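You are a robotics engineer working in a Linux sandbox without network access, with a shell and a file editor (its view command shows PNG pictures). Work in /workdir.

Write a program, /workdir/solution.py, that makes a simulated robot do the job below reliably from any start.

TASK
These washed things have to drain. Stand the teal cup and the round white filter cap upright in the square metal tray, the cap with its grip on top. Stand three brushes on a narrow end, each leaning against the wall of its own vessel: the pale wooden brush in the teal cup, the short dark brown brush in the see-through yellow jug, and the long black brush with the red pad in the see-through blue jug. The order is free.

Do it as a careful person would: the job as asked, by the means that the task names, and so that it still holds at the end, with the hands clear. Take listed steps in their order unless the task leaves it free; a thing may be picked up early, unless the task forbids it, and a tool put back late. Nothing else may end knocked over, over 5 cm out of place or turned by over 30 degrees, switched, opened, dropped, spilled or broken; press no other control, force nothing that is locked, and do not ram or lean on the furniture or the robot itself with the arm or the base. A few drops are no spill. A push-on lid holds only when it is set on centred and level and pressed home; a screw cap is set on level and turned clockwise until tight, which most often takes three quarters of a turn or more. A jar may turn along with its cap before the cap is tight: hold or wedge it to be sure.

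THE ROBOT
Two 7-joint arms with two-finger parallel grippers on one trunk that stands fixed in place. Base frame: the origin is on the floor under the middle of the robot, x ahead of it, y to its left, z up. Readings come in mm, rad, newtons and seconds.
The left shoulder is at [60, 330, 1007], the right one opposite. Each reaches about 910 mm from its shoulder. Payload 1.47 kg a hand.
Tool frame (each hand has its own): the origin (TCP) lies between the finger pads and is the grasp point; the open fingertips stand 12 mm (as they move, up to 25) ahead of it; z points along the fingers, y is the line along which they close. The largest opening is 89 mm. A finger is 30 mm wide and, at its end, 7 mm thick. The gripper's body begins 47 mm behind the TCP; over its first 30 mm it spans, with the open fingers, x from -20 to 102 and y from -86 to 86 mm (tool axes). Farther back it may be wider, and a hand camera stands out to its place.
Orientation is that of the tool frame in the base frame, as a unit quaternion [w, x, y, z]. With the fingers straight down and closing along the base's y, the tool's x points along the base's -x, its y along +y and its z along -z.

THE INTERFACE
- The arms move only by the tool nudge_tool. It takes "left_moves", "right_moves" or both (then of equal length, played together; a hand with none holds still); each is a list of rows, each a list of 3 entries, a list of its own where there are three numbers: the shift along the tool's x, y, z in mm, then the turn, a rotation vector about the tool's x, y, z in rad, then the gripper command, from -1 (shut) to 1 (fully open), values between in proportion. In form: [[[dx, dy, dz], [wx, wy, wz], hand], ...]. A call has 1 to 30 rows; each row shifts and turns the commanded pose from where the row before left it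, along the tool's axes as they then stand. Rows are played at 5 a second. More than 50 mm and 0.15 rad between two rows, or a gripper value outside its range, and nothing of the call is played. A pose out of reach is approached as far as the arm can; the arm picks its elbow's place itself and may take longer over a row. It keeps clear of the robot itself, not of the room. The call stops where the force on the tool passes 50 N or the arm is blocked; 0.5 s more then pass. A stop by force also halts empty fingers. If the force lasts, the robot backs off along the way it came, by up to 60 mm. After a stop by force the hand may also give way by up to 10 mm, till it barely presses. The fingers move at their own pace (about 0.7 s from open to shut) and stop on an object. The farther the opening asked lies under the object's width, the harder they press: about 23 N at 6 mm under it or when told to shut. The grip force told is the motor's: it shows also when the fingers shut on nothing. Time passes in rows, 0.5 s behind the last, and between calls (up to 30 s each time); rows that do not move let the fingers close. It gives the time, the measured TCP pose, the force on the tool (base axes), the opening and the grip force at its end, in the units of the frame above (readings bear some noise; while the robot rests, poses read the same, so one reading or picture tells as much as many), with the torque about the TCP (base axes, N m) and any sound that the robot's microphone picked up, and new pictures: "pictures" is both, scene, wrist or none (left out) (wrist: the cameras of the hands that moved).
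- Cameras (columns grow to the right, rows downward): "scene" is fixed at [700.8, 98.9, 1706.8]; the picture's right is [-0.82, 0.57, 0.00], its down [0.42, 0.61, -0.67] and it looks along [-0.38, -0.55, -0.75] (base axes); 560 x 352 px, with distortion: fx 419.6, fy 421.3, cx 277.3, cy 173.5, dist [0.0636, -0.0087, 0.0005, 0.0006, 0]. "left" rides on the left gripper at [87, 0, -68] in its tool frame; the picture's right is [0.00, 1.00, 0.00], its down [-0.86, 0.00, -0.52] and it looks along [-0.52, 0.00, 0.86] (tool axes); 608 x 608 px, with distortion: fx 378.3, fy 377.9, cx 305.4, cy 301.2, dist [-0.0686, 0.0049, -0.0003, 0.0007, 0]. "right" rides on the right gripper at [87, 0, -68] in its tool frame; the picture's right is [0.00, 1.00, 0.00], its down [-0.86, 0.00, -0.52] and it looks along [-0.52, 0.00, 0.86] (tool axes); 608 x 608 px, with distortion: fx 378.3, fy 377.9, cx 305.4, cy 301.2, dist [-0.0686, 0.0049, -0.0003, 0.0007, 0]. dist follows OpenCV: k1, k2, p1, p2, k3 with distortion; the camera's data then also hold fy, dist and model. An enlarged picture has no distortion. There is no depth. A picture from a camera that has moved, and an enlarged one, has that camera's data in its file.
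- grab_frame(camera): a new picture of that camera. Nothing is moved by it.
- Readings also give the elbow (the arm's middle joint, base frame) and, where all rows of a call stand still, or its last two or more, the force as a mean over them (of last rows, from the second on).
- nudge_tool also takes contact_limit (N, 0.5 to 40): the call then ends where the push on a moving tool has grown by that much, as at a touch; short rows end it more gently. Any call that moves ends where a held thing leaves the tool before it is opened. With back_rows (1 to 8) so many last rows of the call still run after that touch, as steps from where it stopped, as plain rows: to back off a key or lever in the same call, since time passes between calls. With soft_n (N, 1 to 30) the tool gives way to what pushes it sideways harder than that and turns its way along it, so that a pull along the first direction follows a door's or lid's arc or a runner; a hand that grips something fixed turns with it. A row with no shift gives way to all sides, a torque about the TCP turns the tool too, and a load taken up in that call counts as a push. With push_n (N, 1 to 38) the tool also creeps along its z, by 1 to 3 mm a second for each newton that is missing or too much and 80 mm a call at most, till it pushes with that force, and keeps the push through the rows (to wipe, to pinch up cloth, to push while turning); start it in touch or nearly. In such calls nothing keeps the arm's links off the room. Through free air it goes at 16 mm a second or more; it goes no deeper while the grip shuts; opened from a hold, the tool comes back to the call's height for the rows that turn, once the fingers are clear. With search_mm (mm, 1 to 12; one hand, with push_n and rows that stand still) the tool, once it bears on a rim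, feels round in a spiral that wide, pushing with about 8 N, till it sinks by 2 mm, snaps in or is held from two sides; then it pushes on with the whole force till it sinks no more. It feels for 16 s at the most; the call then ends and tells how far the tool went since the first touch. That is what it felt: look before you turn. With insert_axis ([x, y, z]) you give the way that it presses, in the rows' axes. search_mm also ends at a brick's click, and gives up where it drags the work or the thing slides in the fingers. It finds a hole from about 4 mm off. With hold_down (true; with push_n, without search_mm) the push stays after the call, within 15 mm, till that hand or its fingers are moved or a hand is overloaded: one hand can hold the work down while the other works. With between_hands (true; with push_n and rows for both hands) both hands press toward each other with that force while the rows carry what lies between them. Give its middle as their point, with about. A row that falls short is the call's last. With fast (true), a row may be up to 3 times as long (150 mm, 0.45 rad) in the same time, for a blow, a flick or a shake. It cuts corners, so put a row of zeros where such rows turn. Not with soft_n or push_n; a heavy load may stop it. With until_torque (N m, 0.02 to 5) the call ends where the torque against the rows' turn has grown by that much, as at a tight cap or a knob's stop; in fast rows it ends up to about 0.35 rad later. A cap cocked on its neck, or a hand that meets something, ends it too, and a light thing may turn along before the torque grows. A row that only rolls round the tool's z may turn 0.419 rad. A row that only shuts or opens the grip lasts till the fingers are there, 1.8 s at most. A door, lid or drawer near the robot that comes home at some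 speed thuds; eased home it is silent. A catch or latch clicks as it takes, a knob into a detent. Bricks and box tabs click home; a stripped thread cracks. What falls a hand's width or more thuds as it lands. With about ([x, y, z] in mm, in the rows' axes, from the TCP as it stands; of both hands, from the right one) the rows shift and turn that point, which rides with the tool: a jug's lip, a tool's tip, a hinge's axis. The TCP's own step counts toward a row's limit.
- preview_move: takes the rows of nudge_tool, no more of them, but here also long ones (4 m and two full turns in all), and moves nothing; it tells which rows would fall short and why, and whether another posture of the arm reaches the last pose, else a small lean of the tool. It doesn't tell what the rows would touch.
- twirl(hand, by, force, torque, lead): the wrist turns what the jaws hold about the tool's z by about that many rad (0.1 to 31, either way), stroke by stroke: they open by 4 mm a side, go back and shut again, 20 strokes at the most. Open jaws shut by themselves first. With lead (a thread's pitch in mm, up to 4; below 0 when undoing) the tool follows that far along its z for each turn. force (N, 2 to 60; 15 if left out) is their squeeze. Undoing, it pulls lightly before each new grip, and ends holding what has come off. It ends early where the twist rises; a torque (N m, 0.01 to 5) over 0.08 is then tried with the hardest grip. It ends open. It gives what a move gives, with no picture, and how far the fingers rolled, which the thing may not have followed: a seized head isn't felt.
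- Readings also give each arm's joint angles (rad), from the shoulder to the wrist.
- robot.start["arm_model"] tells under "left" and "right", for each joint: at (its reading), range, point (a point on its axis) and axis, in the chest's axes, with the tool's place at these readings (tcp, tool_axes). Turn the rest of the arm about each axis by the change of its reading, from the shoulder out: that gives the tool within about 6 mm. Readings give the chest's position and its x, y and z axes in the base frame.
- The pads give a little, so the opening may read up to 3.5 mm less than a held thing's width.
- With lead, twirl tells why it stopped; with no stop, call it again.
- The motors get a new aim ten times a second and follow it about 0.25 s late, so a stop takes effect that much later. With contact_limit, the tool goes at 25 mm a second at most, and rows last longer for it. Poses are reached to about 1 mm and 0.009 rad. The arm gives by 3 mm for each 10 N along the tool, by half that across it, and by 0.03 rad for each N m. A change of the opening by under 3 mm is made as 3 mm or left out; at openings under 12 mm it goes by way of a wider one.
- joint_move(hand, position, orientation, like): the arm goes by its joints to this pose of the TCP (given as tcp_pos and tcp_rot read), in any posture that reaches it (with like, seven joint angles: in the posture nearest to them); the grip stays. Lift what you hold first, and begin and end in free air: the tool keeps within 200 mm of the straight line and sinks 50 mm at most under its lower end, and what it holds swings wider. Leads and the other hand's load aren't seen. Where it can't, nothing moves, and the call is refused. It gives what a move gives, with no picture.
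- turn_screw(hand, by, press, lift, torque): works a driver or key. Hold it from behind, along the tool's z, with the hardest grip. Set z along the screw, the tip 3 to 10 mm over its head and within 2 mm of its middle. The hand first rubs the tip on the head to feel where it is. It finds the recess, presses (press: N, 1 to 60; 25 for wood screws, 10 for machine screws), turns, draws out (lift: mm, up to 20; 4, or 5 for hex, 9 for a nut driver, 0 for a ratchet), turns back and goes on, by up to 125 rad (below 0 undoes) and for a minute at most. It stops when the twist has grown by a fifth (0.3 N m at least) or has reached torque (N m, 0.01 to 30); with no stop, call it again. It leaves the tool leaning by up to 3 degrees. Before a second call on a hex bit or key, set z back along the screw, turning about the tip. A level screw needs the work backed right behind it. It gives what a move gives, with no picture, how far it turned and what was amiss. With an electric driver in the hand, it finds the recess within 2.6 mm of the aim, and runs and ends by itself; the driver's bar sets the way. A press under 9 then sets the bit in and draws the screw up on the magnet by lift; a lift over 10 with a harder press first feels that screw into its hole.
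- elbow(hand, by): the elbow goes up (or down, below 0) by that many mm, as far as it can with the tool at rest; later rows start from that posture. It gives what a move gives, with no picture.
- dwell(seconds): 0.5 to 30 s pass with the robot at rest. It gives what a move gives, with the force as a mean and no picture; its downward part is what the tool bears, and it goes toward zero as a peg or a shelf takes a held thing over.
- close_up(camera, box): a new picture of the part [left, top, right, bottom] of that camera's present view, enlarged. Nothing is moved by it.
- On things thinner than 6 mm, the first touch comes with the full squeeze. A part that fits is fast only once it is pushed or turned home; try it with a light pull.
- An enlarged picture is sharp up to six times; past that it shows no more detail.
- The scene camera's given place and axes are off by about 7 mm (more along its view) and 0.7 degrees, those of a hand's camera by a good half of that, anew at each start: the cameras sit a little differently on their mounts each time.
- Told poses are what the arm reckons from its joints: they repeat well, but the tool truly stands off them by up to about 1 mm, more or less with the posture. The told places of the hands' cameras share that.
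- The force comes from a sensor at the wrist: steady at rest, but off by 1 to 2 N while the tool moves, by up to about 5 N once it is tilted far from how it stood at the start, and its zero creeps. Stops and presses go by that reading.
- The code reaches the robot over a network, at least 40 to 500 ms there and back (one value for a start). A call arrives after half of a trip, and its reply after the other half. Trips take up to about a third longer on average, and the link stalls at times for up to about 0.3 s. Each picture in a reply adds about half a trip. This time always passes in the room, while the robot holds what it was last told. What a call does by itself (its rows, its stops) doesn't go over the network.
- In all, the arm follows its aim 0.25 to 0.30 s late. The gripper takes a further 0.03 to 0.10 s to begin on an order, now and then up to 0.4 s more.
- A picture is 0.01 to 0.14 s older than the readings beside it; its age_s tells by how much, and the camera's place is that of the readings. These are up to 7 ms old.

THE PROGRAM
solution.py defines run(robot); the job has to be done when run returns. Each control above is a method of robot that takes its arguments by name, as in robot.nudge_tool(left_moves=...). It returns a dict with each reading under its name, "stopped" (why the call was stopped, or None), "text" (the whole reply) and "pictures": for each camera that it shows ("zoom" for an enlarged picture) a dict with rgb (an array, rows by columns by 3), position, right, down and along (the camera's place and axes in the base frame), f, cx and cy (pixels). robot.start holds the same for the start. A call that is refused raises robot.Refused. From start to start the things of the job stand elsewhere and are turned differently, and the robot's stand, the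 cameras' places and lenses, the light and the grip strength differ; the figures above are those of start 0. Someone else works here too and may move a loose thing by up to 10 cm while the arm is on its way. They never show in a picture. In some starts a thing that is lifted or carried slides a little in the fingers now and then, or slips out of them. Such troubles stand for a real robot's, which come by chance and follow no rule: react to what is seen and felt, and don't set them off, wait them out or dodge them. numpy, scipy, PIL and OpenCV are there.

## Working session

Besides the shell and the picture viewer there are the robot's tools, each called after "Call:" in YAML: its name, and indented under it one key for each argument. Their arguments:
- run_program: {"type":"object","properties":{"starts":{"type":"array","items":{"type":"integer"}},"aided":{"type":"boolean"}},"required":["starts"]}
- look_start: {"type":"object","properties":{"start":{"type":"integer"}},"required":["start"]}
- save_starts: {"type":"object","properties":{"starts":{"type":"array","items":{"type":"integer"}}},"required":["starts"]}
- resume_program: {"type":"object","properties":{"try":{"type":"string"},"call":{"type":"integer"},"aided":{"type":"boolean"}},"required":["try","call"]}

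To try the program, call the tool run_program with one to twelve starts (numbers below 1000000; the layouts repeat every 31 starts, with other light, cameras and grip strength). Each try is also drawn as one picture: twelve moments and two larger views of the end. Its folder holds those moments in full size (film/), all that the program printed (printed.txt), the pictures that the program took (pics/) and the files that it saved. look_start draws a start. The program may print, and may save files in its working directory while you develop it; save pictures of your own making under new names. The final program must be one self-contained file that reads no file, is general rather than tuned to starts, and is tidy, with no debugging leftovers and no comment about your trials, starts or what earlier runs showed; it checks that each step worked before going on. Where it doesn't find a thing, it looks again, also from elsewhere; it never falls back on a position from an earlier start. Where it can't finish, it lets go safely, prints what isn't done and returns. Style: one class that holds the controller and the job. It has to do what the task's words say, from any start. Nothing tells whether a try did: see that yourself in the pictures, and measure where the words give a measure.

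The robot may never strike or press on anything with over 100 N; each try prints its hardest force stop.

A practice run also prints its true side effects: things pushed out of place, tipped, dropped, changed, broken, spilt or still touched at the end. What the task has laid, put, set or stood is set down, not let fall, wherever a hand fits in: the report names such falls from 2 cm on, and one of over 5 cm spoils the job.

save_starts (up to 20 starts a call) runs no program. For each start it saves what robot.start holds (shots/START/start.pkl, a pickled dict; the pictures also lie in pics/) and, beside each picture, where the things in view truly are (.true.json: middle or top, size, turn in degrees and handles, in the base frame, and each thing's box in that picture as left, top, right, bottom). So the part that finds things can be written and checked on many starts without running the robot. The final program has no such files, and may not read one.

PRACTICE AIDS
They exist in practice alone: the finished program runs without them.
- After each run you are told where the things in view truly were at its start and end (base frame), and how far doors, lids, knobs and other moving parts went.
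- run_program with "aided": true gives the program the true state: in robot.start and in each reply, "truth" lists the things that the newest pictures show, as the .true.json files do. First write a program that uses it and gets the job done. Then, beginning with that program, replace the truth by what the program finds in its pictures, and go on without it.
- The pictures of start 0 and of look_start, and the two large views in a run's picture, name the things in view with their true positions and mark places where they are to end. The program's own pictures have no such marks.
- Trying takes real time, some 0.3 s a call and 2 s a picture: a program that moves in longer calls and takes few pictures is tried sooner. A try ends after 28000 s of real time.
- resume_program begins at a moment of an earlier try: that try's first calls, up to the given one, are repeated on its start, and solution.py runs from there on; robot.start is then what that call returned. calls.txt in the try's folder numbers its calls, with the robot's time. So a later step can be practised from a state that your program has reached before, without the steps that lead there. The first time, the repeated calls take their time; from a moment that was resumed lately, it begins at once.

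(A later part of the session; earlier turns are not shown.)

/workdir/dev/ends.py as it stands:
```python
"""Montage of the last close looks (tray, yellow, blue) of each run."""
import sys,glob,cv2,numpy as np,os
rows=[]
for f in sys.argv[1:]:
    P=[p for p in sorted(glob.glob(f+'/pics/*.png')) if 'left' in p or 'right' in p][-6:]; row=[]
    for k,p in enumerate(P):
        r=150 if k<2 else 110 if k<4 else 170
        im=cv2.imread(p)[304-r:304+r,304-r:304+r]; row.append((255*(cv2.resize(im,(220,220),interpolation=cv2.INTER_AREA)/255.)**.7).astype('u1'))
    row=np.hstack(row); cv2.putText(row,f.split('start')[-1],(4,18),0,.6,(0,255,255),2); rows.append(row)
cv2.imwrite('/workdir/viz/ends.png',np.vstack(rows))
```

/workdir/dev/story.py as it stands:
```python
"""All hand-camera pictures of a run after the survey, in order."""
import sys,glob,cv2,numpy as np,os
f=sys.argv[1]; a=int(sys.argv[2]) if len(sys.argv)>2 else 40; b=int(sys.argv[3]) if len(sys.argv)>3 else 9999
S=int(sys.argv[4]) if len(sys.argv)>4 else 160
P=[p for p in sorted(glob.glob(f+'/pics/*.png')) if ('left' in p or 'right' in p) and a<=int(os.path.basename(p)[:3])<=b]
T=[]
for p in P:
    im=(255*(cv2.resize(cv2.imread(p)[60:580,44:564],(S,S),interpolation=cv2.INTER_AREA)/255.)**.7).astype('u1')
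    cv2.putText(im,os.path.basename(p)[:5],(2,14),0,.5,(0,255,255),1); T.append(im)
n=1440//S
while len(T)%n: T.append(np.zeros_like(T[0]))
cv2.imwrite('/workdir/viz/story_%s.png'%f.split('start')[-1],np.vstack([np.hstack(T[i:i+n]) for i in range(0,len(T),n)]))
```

View /workdir/viz/x1436.png

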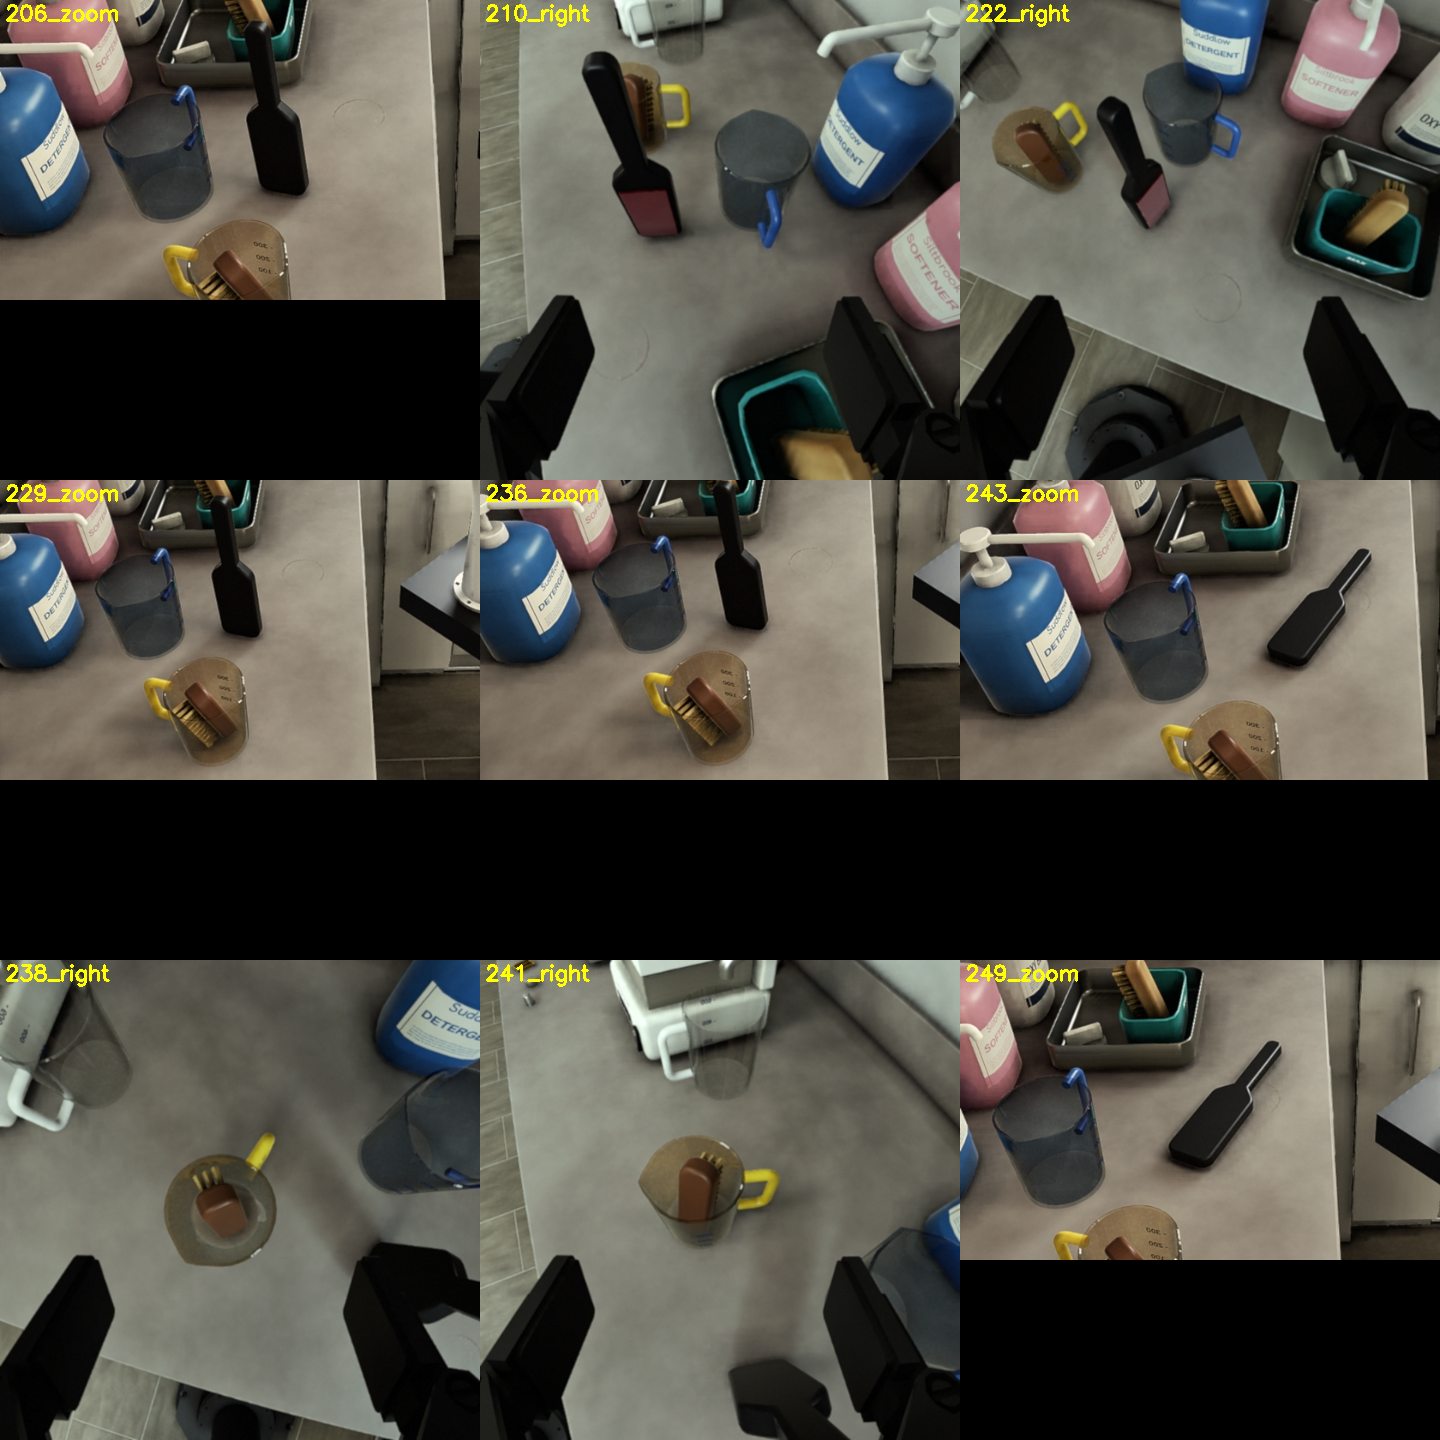

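Call:
run_program:
  starts: [1442,1443,1444,1445,1446,1447,1448,1449]

```text
start 1442: the program ran to its end; ended at 447 s after 213 calls; force stops 0; side effects: none; picture: runs/039_start1442/film.png
truly, at the start (base frame, mm): clothes brush middle [595.0, -71.0, 902.0], turned 86.0 degrees; catch jug middle [868.0, -14.0, 949.0], turned -107.0 degrees; suede brush middle [714.0, 29.0, 912.0], turned -47.0 degrees; measuring jug middle [822.0, 162.0, 941.0], turned 50.0 degrees; steam water cup middle [711.0, -81.0, 924.0], turned -10.0 degrees; steel tray middle [797.0, -336.0, 914.0], turned 169.0 degrees; pump filter middle [618.0, -336.0, 910.0], turned -4.0 degrees; collar brush middle [546.0, -283.0, 912.0], turned -105.0 degrees
truly, at the end (base frame, mm): clothes brush middle [845.0, 15.0, 1016.0], turned 162.0 degrees; catch jug middle [868.0, -14.0, 949.0], turned -107.0 degrees; suede brush middle [820.0, 146.0, 944.0], turned 172.0 degrees; measuring jug middle [823.0, 162.0, 941.0], turned 50.0 degrees; steam water cup middle [800.0, -320.0, 928.0], turned -56.0 degrees; steel tray middle [797.0, -336.0, 914.0], turned 169.0 degrees; pump filter middle [731.0, -379.0, 914.0], turned -11.0 degrees; collar brush middle [814.0, -311.0, 958.0], turned -146.0 degrees; denim patch middle [301.0, -622.0, 893.0], its own corners [[230.0, -693.0, 892.0], [368.0, -691.0, 893.0], [370.0, -554.0, 893.0], [233.0, -556.0, 894.0]], 100% lying open
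truly, parts that move: detergent pump slides from 0 (shut) to 18 (open) mm: -0 at the start, -0 to -0 on the way, -0 at the end; softener pump slides from 0 (shut) to 18 (open) mm: -0 at the start, -0 to -0 on the way, -0 at the end; water distiller switch turns from -7 (shut) to 7 (open) degrees: -7 at the start, -7 to -7 on the way, -7 at the end; water distiller head turns from 0 (shut) to 100 (open) degrees: -0 at the start, -0 to -0 on the way, -0 at the end; dial turns from 0 (shut) to 355 (open) degrees: 0 at the start, 0 to 0 on the way, 0 at the end; oxy bleach pump slides from 0 (shut) to 18 (open) mm: -0 at the start, -0 to -0 on the way, -0 at the end

start 1443: the program ran to its end; ended at 457 s after 215 calls; force stops 0; side effects: none; picture: runs/039_start1443/film.png
truly, at the start (base frame, mm): clothes brush middle [548.0, -95.0, 903.0], turned 84.0 degrees; catch jug middle [801.0, -65.0, 950.0], turned -81.0 degrees; suede brush middle [680.0, 20.0, 914.0], turned -6.0 degrees; measuring jug middle [758.0, 137.0, 943.0], turned -75.0 degrees; steam water cup middle [641.0, -90.0, 926.0], turned -97.0 degrees; steel tray middle [754.0, -379.0, 915.0], turned 174.0 degrees; pump filter middle [522.0, -345.0, 912.0], turned 43.0 degrees; collar brush middle [561.0, -269.0, 914.0], turned -6.0 degrees
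truly, at the end (base frame, mm): clothes brush middle [768.0, -50.0, 1018.0], turned -170.0 degrees; catch jug middle [801.0, -64.0, 950.0], turned -80.0 degrees; suede brush middle [757.0, 152.0, 945.0], turned 134.0 degrees; measuring jug middle [758.0, 137.0, 943.0], turned -75.0 degrees; steam water cup middle [729.0, -390.0, 930.0], turned -96.0 degrees; steel tray middle [754.0, -379.0, 915.0], turned 174.0 degrees; pump filter middle [818.0, -330.0, 916.0], turned -6.0 degrees; collar brush middle [745.0, -392.0, 959.0], turned 174.0 degrees
truly, parts that move: detergent pump slides from 0 (shut) to 18 (open) mm: -0 at the start, -0 to -0 on the way, -0 at the end; softener pump slides from 0 (shut) to 18 (open) mm: -0 at the start, -0 to -0 on the way, -0 at the end; water distiller switch turns from -7 (shut) to 7 (open) degrees: -7 at the start, -7 to -7 on the way, -7 at the end; water distiller head turns from 0 (shut) to 100 (open) degrees: -0 at the start, -0 to -0 on the way, -0 at the end; dial turns from 0 (shut) to 355 (open) degrees: 0 at the start, 0 to 0 on the way, 0 at the end; oxy bleach pump slides from 0 (shut) to 18 (open) mm: -0 at the start, -0 to -0 on the way, -0 at the end; top rag chest drawer slides from 0 (shut) to 475 (open) mm: 0 at the start, 0 to 0 on the way, 0 at the end; second rag chest drawer slides from 0 (shut) to 475 (open) mm: 0 at the start, 0 to 0 on the way, 0 at the end

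start 1444: the program ran to its end; ended at 514 s after 239 calls; force stops 0; side effects: none; picture: runs/039_start1444/film.png
truly, at the start (base frame, mm): clothes brush middle [391.0, 339.0, 914.0], turned 134.0 degrees; catch jug middle [532.0, 603.0, 961.0], turned 147.0 degrees; suede brush middle [371.0, 507.0, 924.0], turned 15.0 degrees; measuring jug middle [318.0, 676.0, 953.0], turned -18.0 degrees; steam water cup middle [478.0, 406.0, 936.0], turned 44.0 degrees; steel tray middle [690.0, 361.0, 926.0], turned 44.0 degrees; pump filter middle [533.0, 145.0, 922.0], turned 123.0 degrees; collar brush middle [573.0, 236.0, 924.0], turned 144.0 degrees; detergent pump middle [592.0, 684.0, 1124.0], slid to -0.0 (shut 0.0, open 18.0)
truly, at the end (base frame, mm): clothes brush middle [539.0, 561.0, 1028.0], turned -108.0 degrees; catch jug middle [532.0, 603.0, 961.0], turned 147.0 degrees; suede brush middle [295.0, 687.0, 955.0], turned -45.0 degrees; measuring jug middle [318.0, 676.0, 953.0], turned -18.0 degrees; steam water cup middle [671.0, 360.0, 940.0], turned -92.0 degrees; steel tray middle [690.0, 361.0, 926.0], turned 44.0 degrees; collar brush middle [687.0, 360.0, 969.0], turned -2.0 degrees; label printer tape lid middle [482.0, -516.0, 1007.0], turned to -0.0 degrees (shut 0.0, open 100.0); label printer word dial middle [454.0, -413.0, 937.0], turned to 0.0 degrees (shut 0.0, open 180.0); label printer print button middle [404.0, -544.0, 981.0], slid to -0.0 (shut 0.0, open 2.0); label printer middle [449.0, -543.0, 953.0], turned -136.0 degrees; denim patch middle [602.0, -249.0, 905.0], its own corners [[607.0, -349.0, 904.0], [698.0, -246.0, 905.0], [598.0, -152.0, 905.0], [508.0, -255.0, 906.0]], 100% lying open
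truly, parts that move: detergent pump slides from 0 (shut) to 18 (open) mm: -0 at the start, -0 to -0 on the way, -0 at the end; label printer word dial turns from 0 (shut) to 180 (open) degrees: 0 at the start, 0 to 0 on the way, 0 at the end; dial turns from 0 (shut) to 355 (open) degrees: 0 at the start, 0 to 0 on the way, 0 at the end; softener pump slides from 0 (shut) to 18 (open) mm: -0 at the start, -0 to -0 on the way, -0 at the end; water distiller switch turns from -7 (shut) to 7 (open) degrees: -7 at the start, -7 to -7 on the way, -7 at the end; oxy bleach pump slides from 0 (shut) to 18 (open) mm: -0 at the start, -0 to -0 on the way, -0 at the end; top rag chest drawer slides from 0 (shut) to 475 (open) mm: 0 at the start, 0 to 0 on the way, 0 at the end; second rag chest drawer slides from 0 (shut) to 475 (open) mm: 0 at the start, 0 to 0 on the way, 0 at the end

start 1445: the program ran to its end; ended at 483 s after 235 calls; force stops 0; side effects: none; picture: runs/039_start1445/film.png
truly, at the start (base frame, mm): clothes brush middle [508.0, -78.0, 915.0], turned 86.0 degrees; catch jug middle [769.0, -5.0, 962.0], turned 71.0 degrees; suede brush middle [645.0, 51.0, 925.0], turned -54.0 degrees; measuring jug middle [751.0, 224.0, 954.0], turned 75.0 degrees; steam water cup middle [617.0, -98.0, 937.0], turned -4.0 degrees; steel tray middle [725.0, -286.0, 927.0], turned -4.0 degrees; pump filter middle [499.0, -317.0, 923.0], turned -4.0 degrees; collar brush middle [526.0, -253.0, 925.0], turned -4.0 degrees
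truly, at the end (base frame, mm): clothes brush middle [731.0, -40.0, 1029.0], turned -154.0 degrees; catch jug middle [767.0, -8.0, 962.0], turned 68.0 degrees; suede brush middle [753.0, 207.0, 956.0], turned -162.0 degrees; measuring jug middle [752.0, 224.0, 954.0], turned 75.0 degrees; steam water cup middle [699.0, -300.0, 941.0], turned 86.0 degrees; steel tray middle [725.0, -286.0, 927.0], turned -4.0 degrees; pump filter middle [786.0, -235.0, 927.0], turned -4.0 degrees; collar brush middle [716.0, -300.0, 970.0], turned 176.0 degrees
truly, parts that move: softener pump slides from 0 (shut) to 18 (open) mm: -0 at the start, -0 to -0 on the way, -0 at the end; top rag chest drawer slides from 0 (shut) to 475 (open) mm: 0 at the start, 0 to 0 on the way, 0 at the end; detergent pump slides from 0 (shut) to 18 (open) mm: -0 at the start, -0 to -0 on the way, -0 at the end; oxy bleach pump slides from 0 (shut) to 18 (open) mm: -0 at the start, -0 to -0 on the way, -0 at the end; dial turns from 0 (shut) to 355 (open) degrees: 0 at the start, 0 to 0 on the way, 0 at the end; water distiller head turns from 0 (shut) to 100 (open) degrees: -0 at the start, -0 to -0 on the way, -0 at the end; water distiller switch turns from -7 (shut) to 7 (open) degrees: -7 at the start, -7 to -7 on the way, -7 at the end; second rag chest drawer slides from 0 (shut) to 475 (open) mm: 0 at the start, 0 to 0 on the way, 0 at the end

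start 1446: the program ran to its end; ended at 453 s after 216 calls; force stops 0; side effects: none; picture: runs/039_start1446/film.png
truly, at the start (base frame, mm): clothes brush middle [545.0, -30.0, 906.0], turned 84.0 degrees; catch jug middle [813.0, -38.0, 953.0], turned -3.0 degrees; suede brush middle [700.0, 15.0, 917.0], turned 93.0 degrees; measuring jug middle [798.0, 176.0, 946.0], turned -28.0 degrees; steam water cup middle [664.0, -118.0, 929.0], turned 84.0 degrees; steel tray middle [744.0, -322.0, 918.0], turned -91.0 degrees; pump filter middle [551.0, -326.0, 915.0], turned 79.0 degrees; collar brush middle [571.0, -243.0, 917.0], turned -3.0 degrees
truly, at the end (base frame, mm): clothes brush middle [760.0, -44.0, 1021.0], turned -168.0 degrees; catch jug middle [809.0, -38.0, 953.0], turned 0.0 degrees; suede brush middle [790.0, 182.0, 948.0], turned -14.0 degrees; measuring jug middle [799.0, 176.0, 946.0], turned -29.0 degrees; steam water cup middle [717.0, -338.0, 933.0], turned 89.0 degrees; steel tray middle [744.0, -322.0, 918.0], turned -91.0 degrees; pump filter middle [803.0, -267.0, 919.0], turned 29.0 degrees; collar brush middle [734.0, -338.0, 962.0], turned 180.0 degrees; denim patch middle [260.0, -621.0, 897.0], its own corners [[189.0, -693.0, 897.0], [327.0, -690.0, 898.0], [329.0, -553.0, 897.0], [192.0, -555.0, 899.0]], 100% lying open
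truly, parts that move: detergent pump slides from 0 (shut) to 18 (open) mm: -0 at the start, -0 to -0 on the way, -0 at the end; softener pump slides from 0 (shut) to 18 (open) mm: -0 at the start, -0 to -0 on the way, -0 at the end; water distiller head turns from 0 (shut) to 100 (open) degrees: -0 at the start, -0 to -0 on the way, -0 at the end; water distiller switch turns from -7 (shut) to 7 (open) degrees: -7 at the start, -7 to -7 on the way, -7 at the end; dial turns from 0 (shut) to 355 (open) degrees: 0 at the start, 0 to 0 on the way, 0 at the end; oxy bleach pump slides from 0 (shut) to 18 (open) mm: -0 at the start, -0 to -0 on the way, -0 at the end; top rag chest drawer slides from 0 (shut) to 475 (open) mm: 0 at the start, 0 to 0 on the way, 0 at the end; second rag chest drawer slides from 0 (shut) to 475 (open) mm: 0 at the start, 0 to 0 on the way, 0 at the end

start 1447: the program ran to its end; ended at 471 s after 216 calls; force stops 0; side effects: none; picture: runs/039_start1447/film.png
truly, at the start (base frame, mm): clothes brush middle [516.0, 3.0, 906.0], turned 91.0 degrees; catch jug middle [754.0, 51.0, 953.0], turned -90.0 degrees; suede brush middle [612.0, 114.0, 916.0], turned 52.0 degrees; measuring jug middle [688.0, 348.0, 945.0], turned 55.0 degrees; steam water cup middle [639.0, -41.0, 928.0], turned -85.0 degrees; steel tray middle [735.0, -249.0, 918.0], turned -173.0 degrees; pump filter middle [520.0, -254.0, 914.0], turned -5.0 degrees; collar brush middle [550.0, -169.0, 916.0], turned 1.0 degrees
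truly, at the end (base frame, mm): clothes brush middle [722.0, 55.0, 1020.0], turned -158.0 degrees; catch jug middle [752.0, 50.0, 953.0], turned -86.0 degrees; suede brush middle [680.0, 328.0, 947.0], turned 128.0 degrees; measuring jug middle [688.0, 347.0, 945.0], turned 55.0 degrees; steam water cup middle [707.0, -240.0, 932.0], turned -82.0 degrees; steel tray middle [735.0, -249.0, 918.0], turned -173.0 degrees; pump filter middle [800.0, -296.0, 918.0], turned 8.0 degrees; collar brush middle [724.0, -238.0, 962.0], turned -172.0 degrees; denim patch middle [272.0, -572.0, 897.0], its own corners [[207.0, -650.0, 896.0], [344.0, -635.0, 898.0], [334.0, -498.0, 897.0], [198.0, -512.0, 898.0]], 100% lying open; descaling vinegar bottle cap middle [561.0, -649.0, 1096.0], turned -149.0 degrees
truly, parts that move: detergent pump slides from 0 (shut) to 18 (open) mm: -0 at the start, -0 to -0 on the way, -0 at the end; softener pump slides from 0 (shut) to 18 (open) mm: -0 at the start, -0 to -0 on the way, -0 at the end; water distiller head turns from 0 (shut) to 100 (open) degrees: -0 at the start, -0 to -0 on the way, -0 at the end; water distiller switch turns from -7 (shut) to 7 (open) degrees: -7 at the start, -7 to -7 on the way, -7 at the end; dial turns from 0 (shut) to 355 (open) degrees: 0 at the start, 0 to 0 on the way, 0 at the end; oxy bleach pump slides from 0 (shut) to 18 (open) mm: -0 at the start, -0 to -0 on the way, -0 at the end; top rag chest drawer slides from 0 (shut) to 475 (open) mm: 0 at the start, 0 to 0 on the way, 0 at the end; second rag chest drawer slides from 0 (shut) to 475 (open) mm: 0 at the start, 0 to 0 on the way, 0 at the end

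start 1448: the program ran to its end; ended at 492 s after 230 calls; force stops 0; side effects: none; picture: runs/039_start1448/film.png
truly, at the start (base frame, mm): clothes brush middle [509.0, -90.0, 913.0], turned 88.0 degrees; catch jug middle [785.0, -20.0, 960.0], turned 125.0 degrees; suede brush middle [618.0, 46.0, 923.0], turned -49.0 degrees; measuring jug middle [697.0, 203.0, 952.0], turned -39.0 degrees; steam water cup middle [618.0, -106.0, 935.0], turned -2.0 degrees; steel tray middle [733.0, -290.0, 925.0], turned -2.0 degrees; pump filter middle [568.0, -352.0, 921.0], turned -139.0 degrees; collar brush middle [534.0, -264.0, 923.0], turned -2.0 degrees
truly, at the end (base frame, mm): clothes brush middle [765.0, -46.0, 1027.0], turned -159.0 degrees; catch jug middle [785.0, -20.0, 960.0], turned 125.0 degrees; suede brush middle [824.0, 152.0, 920.0], turned -81.0 degrees; measuring jug middle [697.0, 203.0, 952.0], turned -39.0 degrees; steam water cup middle [683.0, -288.0, 939.0], turned -91.0 degrees; steel tray middle [733.0, -290.0, 925.0], turned -2.0 degrees; pump filter middle [793.0, -236.0, 925.0], turned -151.0 degrees; collar brush middle [699.0, -291.0, 969.0], turned 179.0 degrees
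truly, parts that move: detergent pump slides from 0 (shut) to 18 (open) mm: -0 at the start, -0 to -0 on the way, -0 at the end; softener pump slides from 0 (shut) to 18 (open) mm: -0 at the start, -0 to -0 on the way, -0 at the end; water distiller switch turns from -7 (shut) to 7 (open) degrees: -7 at the start, -7 to -7 on the way, -7 at the end; dial turns from 0 (shut) to 355 (open) degrees: 0 at the start, 0 to 0 on the way, 0 at the end; oxy bleach pump slides from 0 (shut) to 18 (open) mm: -0 at the start, -0 to -0 on the way, -0 at the end; water distiller head turns from 0 (shut) to 100 (open) degrees: -0 at the start, -0 to -0 on the way, -0 at the end; top rag chest drawer slides from 0 (shut) to 475 (open) mm: 0 at the start, 0 to 0 on the way, 0 at the end; second rag chest drawer slides from 0 (shut) to 475 (open) mm: 0 at the start, 0 to 0 on the way, 0 at the end
Not done: the dark brown brush does not stand in the yellow jug.

start 1449: the program ran to its end; ended at 707 s after 287 calls; force stops 0; side effects: none; picture: runs/039_start1449/film.png
truly, at the start (base frame, mm): clothes brush middle [523.0, -39.0, 914.0], turned 90.0 degrees; catch jug middle [782.0, 9.0, 961.0], turned 0.0 degrees; suede brush middle [643.0, 89.0, 924.0], turned 0.0 degrees; measuring jug middle [692.0, 280.0, 953.0], turned 14.0 degrees; steam water cup middle [634.0, -24.0, 936.0], turned -99.0 degrees; steel tray middle [728.0, -269.0, 926.0], turned 179.0 degrees; pump filter middle [563.0, -301.0, 922.0], turned 0.0 degrees; collar brush middle [553.0, -211.0, 924.0], turned 0.0 degrees
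truly, at the end (base frame, mm): clothes brush middle [790.0, -6.0, 1028.0], turned -29.0 degrees; catch jug middle [784.0, 8.0, 961.0], turned 3.0 degrees; suede brush middle [679.0, 272.0, 956.0], turned 151.0 degrees; measuring jug middle [692.0, 280.0, 953.0], turned 14.0 degrees; steam water cup middle [702.0, -286.0, 940.0], turned -92.0 degrees; steel tray middle [728.0, -269.0, 926.0], turned 179.0 degrees; pump filter middle [783.0, -213.0, 926.0], turned 30.0 degrees; collar brush middle [718.0, -286.0, 970.0], turned 178.0 degrees; denim patch middle [265.0, -608.0, 905.0], its own corners [[199.0, -684.0, 904.0], [336.0, -672.0, 905.0], [330.0, -535.0, 905.0], [193.0, -546.0, 906.0]], 100% lying open; descaling vinegar bottle cap middle [553.0, -691.0, 1104.0], turned -150.0 degrees
truly, parts that move: dial turns from 0 (shut) to 355 (open) degrees: 0 at the start, 0 to 0 on the way, 0 at the end; detergent pump slides from 0 (shut) to 18 (open) mm: -0 at the start, -0 to -0 on the way, -0 at the end; softener pump slides from 0 (shut) to 18 (open) mm: -0 at the start, -0 to -0 on the way, -0 at the end; water distiller switch turns from -7 (shut) to 7 (open) degrees: -7 at the start, -7 to -7 on the way, -7 at the end; oxy bleach pump slides from 0 (shut) to 18 (open) mm: -0 at the start, -0 to -0 on the way, -0 at the end; water distiller head turns from 0 (shut) to 100 (open) degrees: -0 at the start, -0 to -0 on the way, -0 at the end; top rag chest drawer slides from 0 (shut) to 475 (open) mm: 0 at the start, 0 to 0 on the way, 0 at the end; second rag chest drawer slides from 0 (shut) to 475 (open) mm: 0 at the start, 0 to 0 on the way, 0 at the end
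```

```bash
cd /workdir; python dev/ends.py runs/039_start*; for s in 1448 1449 1445; do python dev/story.py runs/039_start$s; done
```

```text
(no output)
```

View /workdir/viz/story_1448.png

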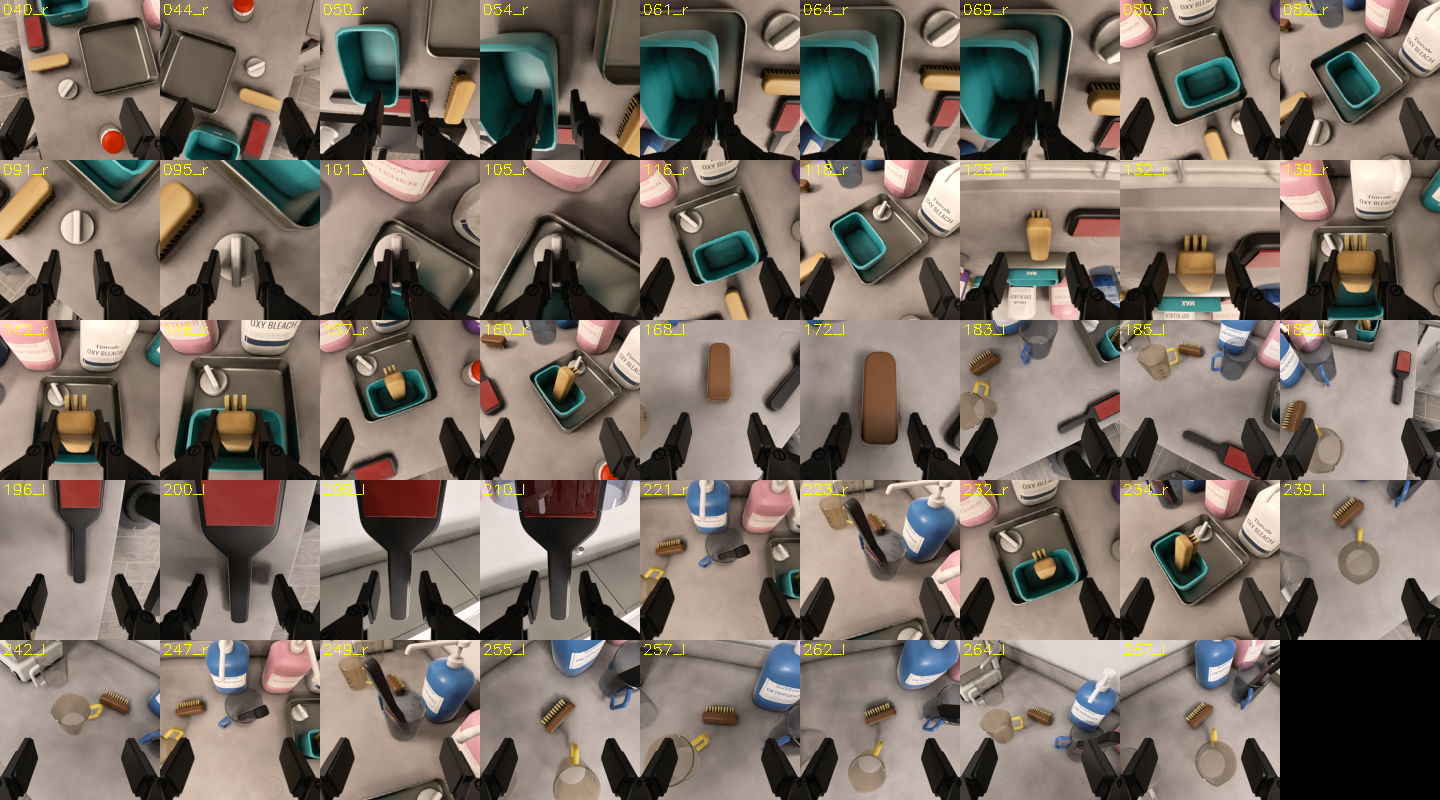

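View /workdir/viz/story_1449.png

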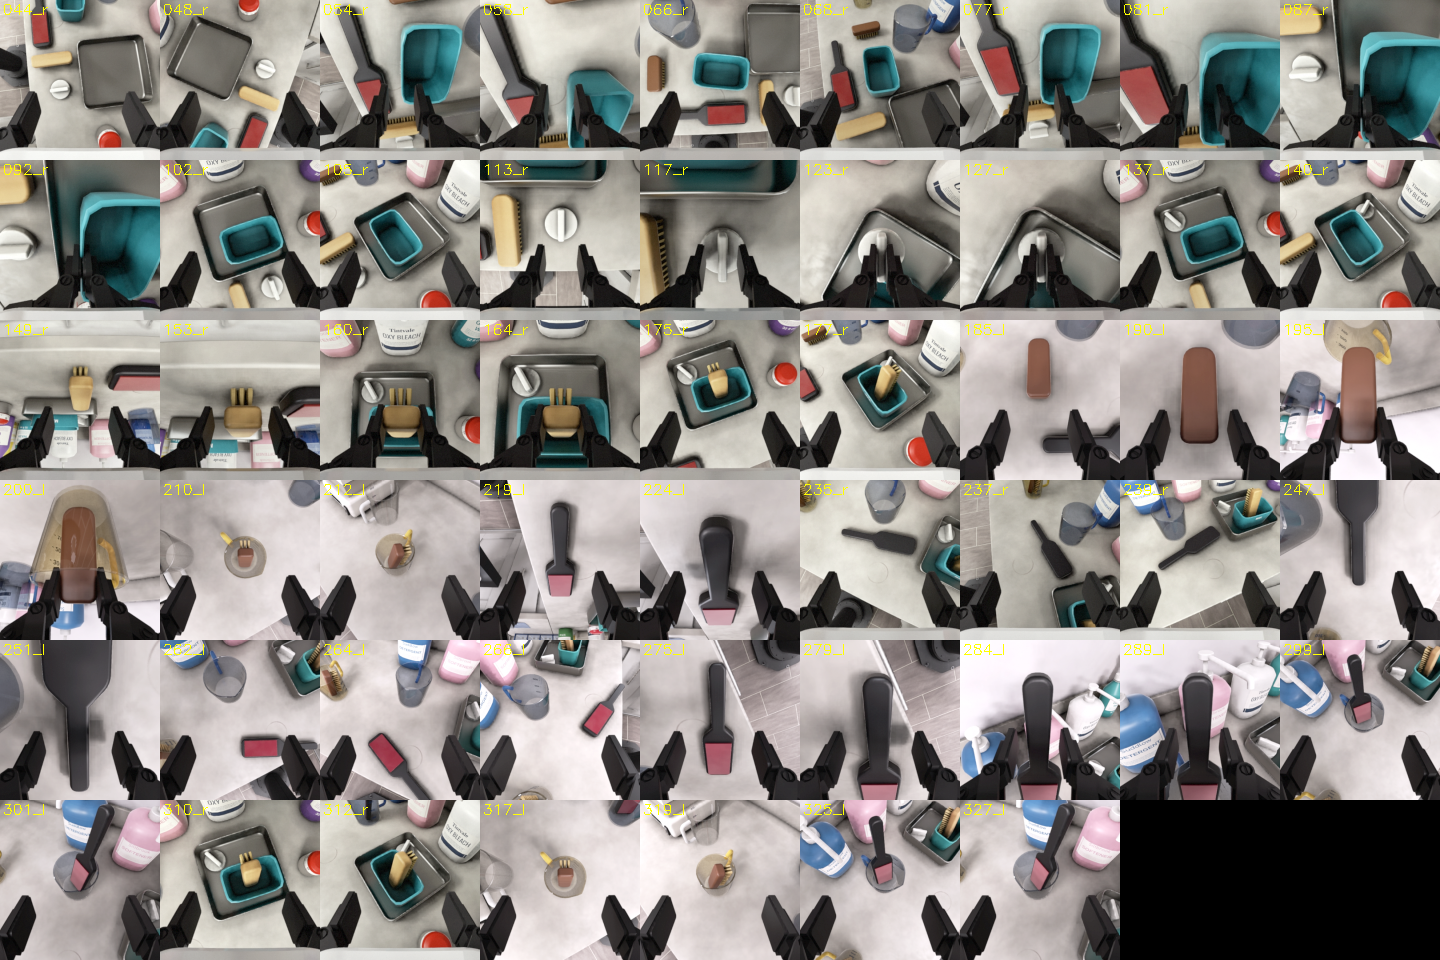

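```bash
cd /workdir/dev; cat offfall2.py truthworld.py logged.py wrapper_plain.py wrapper_side.py; ls
```

```text
"""A thing falls on a face; can the whole job still be planned to its end?"""
from dbg import *
F={'dark':(BROWN,[90*X,-90*X,90*X]),'filt':(CAP,[134*X,-134*X]),'teal':(CUP,[86*X,-86*X]),'tealY':(CUP,[86*Y,-86*Y])}
def todo_of(d): return [n for n,v in VESSEL.items() if not d.is_done(n) and (v!=CUP or d.is_done(CUP))]
def finish(d,name):
    out=[]
    for k in range(9):
        if d.is_done(name): return ' '.join(out)
        n,m=d.next_move(todo_of(d))
        if not m: break
        out.append(f'{n[:4]}{"" if m.vessel else "*"}{m.cost:.0f}'); d.at[n]=getattr(m.seat,'settled',m.seat.way[2])
    return ' '.join(out)+f' STUCK takings={[len(d.takings(name,h)) for h in HANDS]} seats={len(d.counter_seats(name))}'
if __name__=='__main__':
  for i in map(int,sys.argv[2:]):
    d=mk(i); keys=sys.argv[1].split(',')
    while keys:
        n,m=d.next_move(todo_of(d))
        if not m: break
        for key in [k for k in keys if F[k][0]==n]:
            keys.remove(key); here=d.middle(n); at=dict(d.at); rng=np.random.default_rng(i)
            for j,face in enumerate(F[key][1]):
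                tree=d.obstacles(None,[n])
                for _ in range(300):
                    p=here+np.r_[rng.normal(0,40,2),0]; T=d.laid(n,turn(Z,rng.normal(0,.6))@at[n]@turn(face,DEG),p)
                    if tree.query(carry(T,MODELS[n].coarse))[0].min()>5 and carry(inverse(d.at[ROOM]),p)[0]>COUNTER_EDGE+15: break
                d.at[n]=T; r=finish(d,n); print(key,i,j,r,flush=True)
                if 'STUCK' in r: pickle.dump(d.at,open(f'/tmp/stuck_{key}_{i}_{j}.pkl','wb'))
                d.at=dict(at)
        d.at[n]=getattr(m.seat,'settled',m.seat.way[2])
import sys; sys.path.insert(0,'/workdir/dev')
import json,pickle
from core import *
NAMES={'steam water cup':CUP,'pump filter':CAP,'steel tray':TRAY,'collar brush':PALE,'suede brush':BROWN,'clothes brush':LONG,'measuring jug':YELLOW,'catch jug':BLUE}
def tpose(t):
    n=NAMES[t['name']]; off={YELLOW:17,BLUE:17.5}.get(n,0)
    return shift([*t['centre'][:2],t['foot_top_z'][0]+0.3])@turn(Z,t['yaw']*DEG)@shift([-off,0,0])
def truth_of(i):
    T={}
    for c in ['scene','left','right']:
        for t in json.load(open(f'/workdir/shots/{i}/pics/000_{c}.true.json'))['things']:
            if t['name'] in NAMES: T[NAMES[t['name']]]=tpose(t)
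    return T
"""Development only: the program with a log and a record of all calls."""
from truthworld import *
import time,traceback
np.set_printoptions(precision=1,suppress=True,linewidth=200)
def pack(o):
    o=dict(o); o['pictures']={k:{**p,'rgb':cv2.imencode('.png',p['rgb'])[1]} for k,p in (o.get('pictures') or {}).items()}; return o
def unpack(o):
    o=dict(o); o['pictures']={k:{**p,'rgb':cv2.imdecode(p['rgb'],1)} for k,p in o['pictures'].items()}; return o
class Tap:
    def __init__(s,robot):
        s.robot=robot; s.start=robot.start; s.Refused=robot.Refused; s.n=0; s.truth={}; s.f=open('calls.pkl','wb'); pickle.dump(pack(s.start),s.f); s.note(s.start)
    def note(s,o):
        for t in o.get('truth') or []:
            if t['name'] in NAMES and o.get('pictures'): s.truth[NAMES[t['name']]]=t
    def __getattr__(s,m):
        def call(**k):
            s.n+=1
            try: o=getattr(s.robot,m)(**k)
            except s.Refused as e: print('   REFUSED',m,e); pickle.dump((m,k,None),s.f); raise
            pickle.dump((m,k,pack(o)),s.f); s.f.flush(); s.note(o); return o
        return call
class Replay(Tap):
    class Refused(Exception): pass
    def __init__(s,folder):
        s.f=open(folder+'/calls.pkl','rb'); s.start=unpack(pickle.load(s.f)); s.n=0; s.truth={}; s.note(s.start)
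    def __getattr__(s,m):
        def call(**k):
            s.n+=1; m0,k0,o=pickle.load(s.f); assert m0==m,(s.n,m0,m)
            if o is None: raise s.Refused()
            s.note(o); return unpack(o)
        return call
short=lambda n:n and {CUP:'cup',CAP:'cap',TRAY:'tray',PALE:'pale',BROWN:'brown',LONG:'long',YELLOW:'yel',BLUE:'blue',ROOM:'room'}[n]
class Logged(Drainer):
    def log(s,*a): print(f"#{s.robot.n}",*a)
    def off(s,n,T):
        t=s.robot.truth.get(n)
        if not t: return ''
        e=carry(T,MODELS[n].middle)-t['centre']
        return f"e({e[0]:.0f},{e[1]:.0f},{e[2]:.0f})"+(f" tilt {np.arccos(np.clip(T[2,2],-1,1))/DEG:.0f}/{t['tilt']:.0f}" if t['tilt']>2 or T[2,2]<.999 else '')
    def view(s,p,c):
        v=super().view(p,c); v.call=s.robot.n; return v
    def best_of(s,views,n,guess,rival):
        r=super().best_of(views,n,guess,rival)
        if not isinstance(s.robot,Replay): pickle.dump(dict(calls=[(v.call,v.camera) for v in views],name=n,at=dict(s.at),mounts=s.mounts,table=s.table,load=s.load and vars(s.load).copy(),result=r,truth=dict(s.robot.truth),n=s.robot.n),open('cases.pkl','ab'))
        pass; mv=s.differ(n,r[1],s.at[n]); rd=s.differ(n,r[1],rival[1])
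        line=f"{short(n)} {''.join(v.camera[0] for v in views)} m{r[0]:.2f}"+(f" rival{rival[0]:.2f}@{rd:.0f}" if rd>6 else '')+f" mv{mv:.1f} {s.off(n,r[1])}"
        if not(s.quiet and mv<6 and r[0]>.4): s.log('   see',line)
        return r
    quiet=False
    def review(s):
        s.quiet=True; super().review(); s.quiet=False
    def inspect(s,*n):
        q,s.quiet=s.quiet,False; s.log(' inspect',*map(short,n)); super().inspect(*n); s.quiet=q
    def recover(s,n,p):
        s.log(' RECOVER',short(n)); super().recover(n,p)
        if n not in s.at: s.log(' LOST',short(n))
    def locate_load(s,views):
        n=s.load.name; T=s.at[n]; m=s.match(views,n,T); super().locate_load(views)
        s.log('   load',short(n),f'prior m{m:.2f}',s.off(n,T),'APPLIED '+s.off(n,s.at[n]) if s.at[n] is not T else '')
    def fallen(s,views,n,*a):
        r=super().fallen(views,n,*a); s.log('   fallen',short(n),f'{r[0]:.2f}',s.off(n,r[1])); return r
    def find_counter(s):
        super().find_counter(); s.first_room=s.at[ROOM]; s.log('counter found')
    def survey(s):
        super().survey(); s.log('survey',f'table {s.table:.1f}','room moved %.0f %.2f'%apart(s.first_room,s.at[ROOM]),*[short(n)+s.off(n,T) for n,T in s.at.items()])
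    def travel(s,h,*a):
        r=super().travel(h,*a)
        if r: s.log('   TRAVEL',h,r)
        return r
    def play(s,h,*a,**k):
        r=super().play(h,*a,**k)
        if r and k.get('contact_limit')!=3: s.log('   STOP',h,r,s.state[h+'_ft_force'])
        s.last_stop=r; return r
    def set_grip(s,h,o):
        super().set_grip(h,o); s.log(f"   grip {o:.0f} -> {s.width(h)} {s.state[h+'_grip_force']}N"+(f" touch={bool(s.touch[0])} dz{s.touch[1]:.1f}" if getattr(s,'touch',None) else '')); s.touch=None
    def line(s,h,*g,**k):
        r=super().line(h,*g,**k)
        if k.get('contact_limit')==3: s.touch=(r,s.tool(h)[2,3]-g[0][2,3]-39)
        return r
    def desc(s,m):
        if not m: return 'NONE'
        return f"{m.hold.hand} ->{short(m.vessel)} cost {m.cost:.1f} tilt {np.arccos(-m.tools[2][2,2])/DEG:.0f}"
    def next_move(s,names):
        n,m=super().next_move(names); s.log('PLAN',short(n),s.desc(m),'of',*map(short,names)); return n,m
    def replan(s,*a):
        m=super().replan(*a); s.log('  replan',s.desc(m)); return m
    def take(s,n,t):
        r=super().take(n,t); s.log('  take',r); return r
    def look_at_seat(s,*a):
        r=super().look_at_seat(*a); s.log(f'   seat shift {r:.1f} w{s.width(s.load.hand)}'); return r
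    def put(s,m):
        n=s.load.name; super().put(m); s.log('  put',short(n),'done' if s.is_done(n) else 'NOT DONE')
    def still_held(s):
        n,p=s.robot.n,s.middle(s.load.name)-s.table*Z; r=super().still_held()
        if not r: s.log('  DROPPED at call',n,p)
        return r
    def finish(s):
        super().finish()
        for n in LEANS:
            t=s.robot.truth
            if n in s.at and VESSEL[n] in s.at: s.log('END',short(n),'est',terms(n,s.at[VESSEL[n]],s.at[n]),*(['true',terms(n,tpose(t[VESSEL[n]]),true_pose(n,t[n],s.at[n]))] if n in t else []))
def terms(name,Tv,Tb):
    v=MODELS[VESSEL[name]]; T=inverse(Tv)@Tb; P=carry(T,MODELS[name].points); up=P[(P[:,2]>v.rim/2)&(P[:,2]<v.rim)]
    if not len(up): return 'out'
    return f"L{np.arccos(abs(T[2,0]))/DEG:.0f}{'b' if T[2,2]>.05 else 'k' if T[2,2]<-.05 else 's'} F{P[:,2].min()-v.floor:.0f} G{-(up@v.walls[:,:3].T+v.walls[:,3]).max():.0f}"
def true_pose(n,t,near):
    if t['tilt']<1.5: return tpose(t)
    best=[]
    for s,k,flip in product((1,-1),(0,1),(0,1)):
        T=turn(Z,t['yaw']*DEG+k*np.pi)@turn(Y,s*t['tilt']*DEG)@turn(Z,flip*np.pi); T=shift(t['centre']-carry(T,MODELS[n].middle))@T; best.append((apart(T,near)[1],T))
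    return min(best,key=lambda p:p[0])[1]
def run(robot,cls=Logged):
    d=cls(robot)
    try: d.work(); d.finish()
    except Exception: traceback.print_exc(file=sys.stdout)
    print('end clock',d.state['clock'],'cpu',round(time.process_time())); return d
import sys; sys.path.insert(0,'/workdir/dev')
import os; os.environ['OMP_NUM_THREADS']='1'; os.environ['OPENBLAS_NUM_THREADS']='1'
import logged,scramble
def run(robot):
    sys.stdout=open('log.txt','w',buffering=1); logged.run(logged.Tap(robot))
import sys; sys.path.insert(0,'/workdir/dev')
import os; os.environ['OMP_NUM_THREADS']='1'; os.environ['OPENBLAS_NUM_THREADS']='1'
import logged,scramble,numpy as np
from core import turn,X,DEG,BROWN
class Side(scramble.Scramble):
    def survey(s):
        logged.Logged.survey(s); s.rng=np.random.default_rng(1)
        s.upset(BROWN,[turn(X,a*DEG) for a in (55,-55)],18); s.log('SCRAMBLED')
def run(robot):
    sys.stdout=open('log.txt','w',buffering=1); logged.run(logged.Tap(robot),Side)
__pycache__
bench.py
brief.sh
build.sh
cases.py
col.py
core.py
creep.py
crop.py
dbg.py
dims.py
ends.py
events.sh
exp1.py
exp2.py
exp3.py
exp4.py
final_v1.py
final_v2.py
final_v3.py
final_v4.py
final_v5.py
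final_v6.py
fitbottle.py
fitlong.py
geo.py
hide.py
kin.py
logged.py
m1.py
m2.py
m3.py
m4.py
m5.py
mont.py
offedge.py
offfall.py
offfall2.py
offmove.py
offplan.py
offsway.py
ortho.py
replay.py
rooms.pkl
rooms.py
rooms2.py
scramble.py
src_v5
sstat.py
story.py
sub.py
t1.py
tcal.py
tcap.py
tlean.py
topview.py
tprop.py
trace.py
troom.py
troom2.py
troom3.py
truthworld.py
tside.py
tsurvey.py
tway.py
vis0.py
vstat.py
wrapper.py
wrapper_gone.py
wrapper_plain.py
wrapper_resume.py
wrapper_side.py
```

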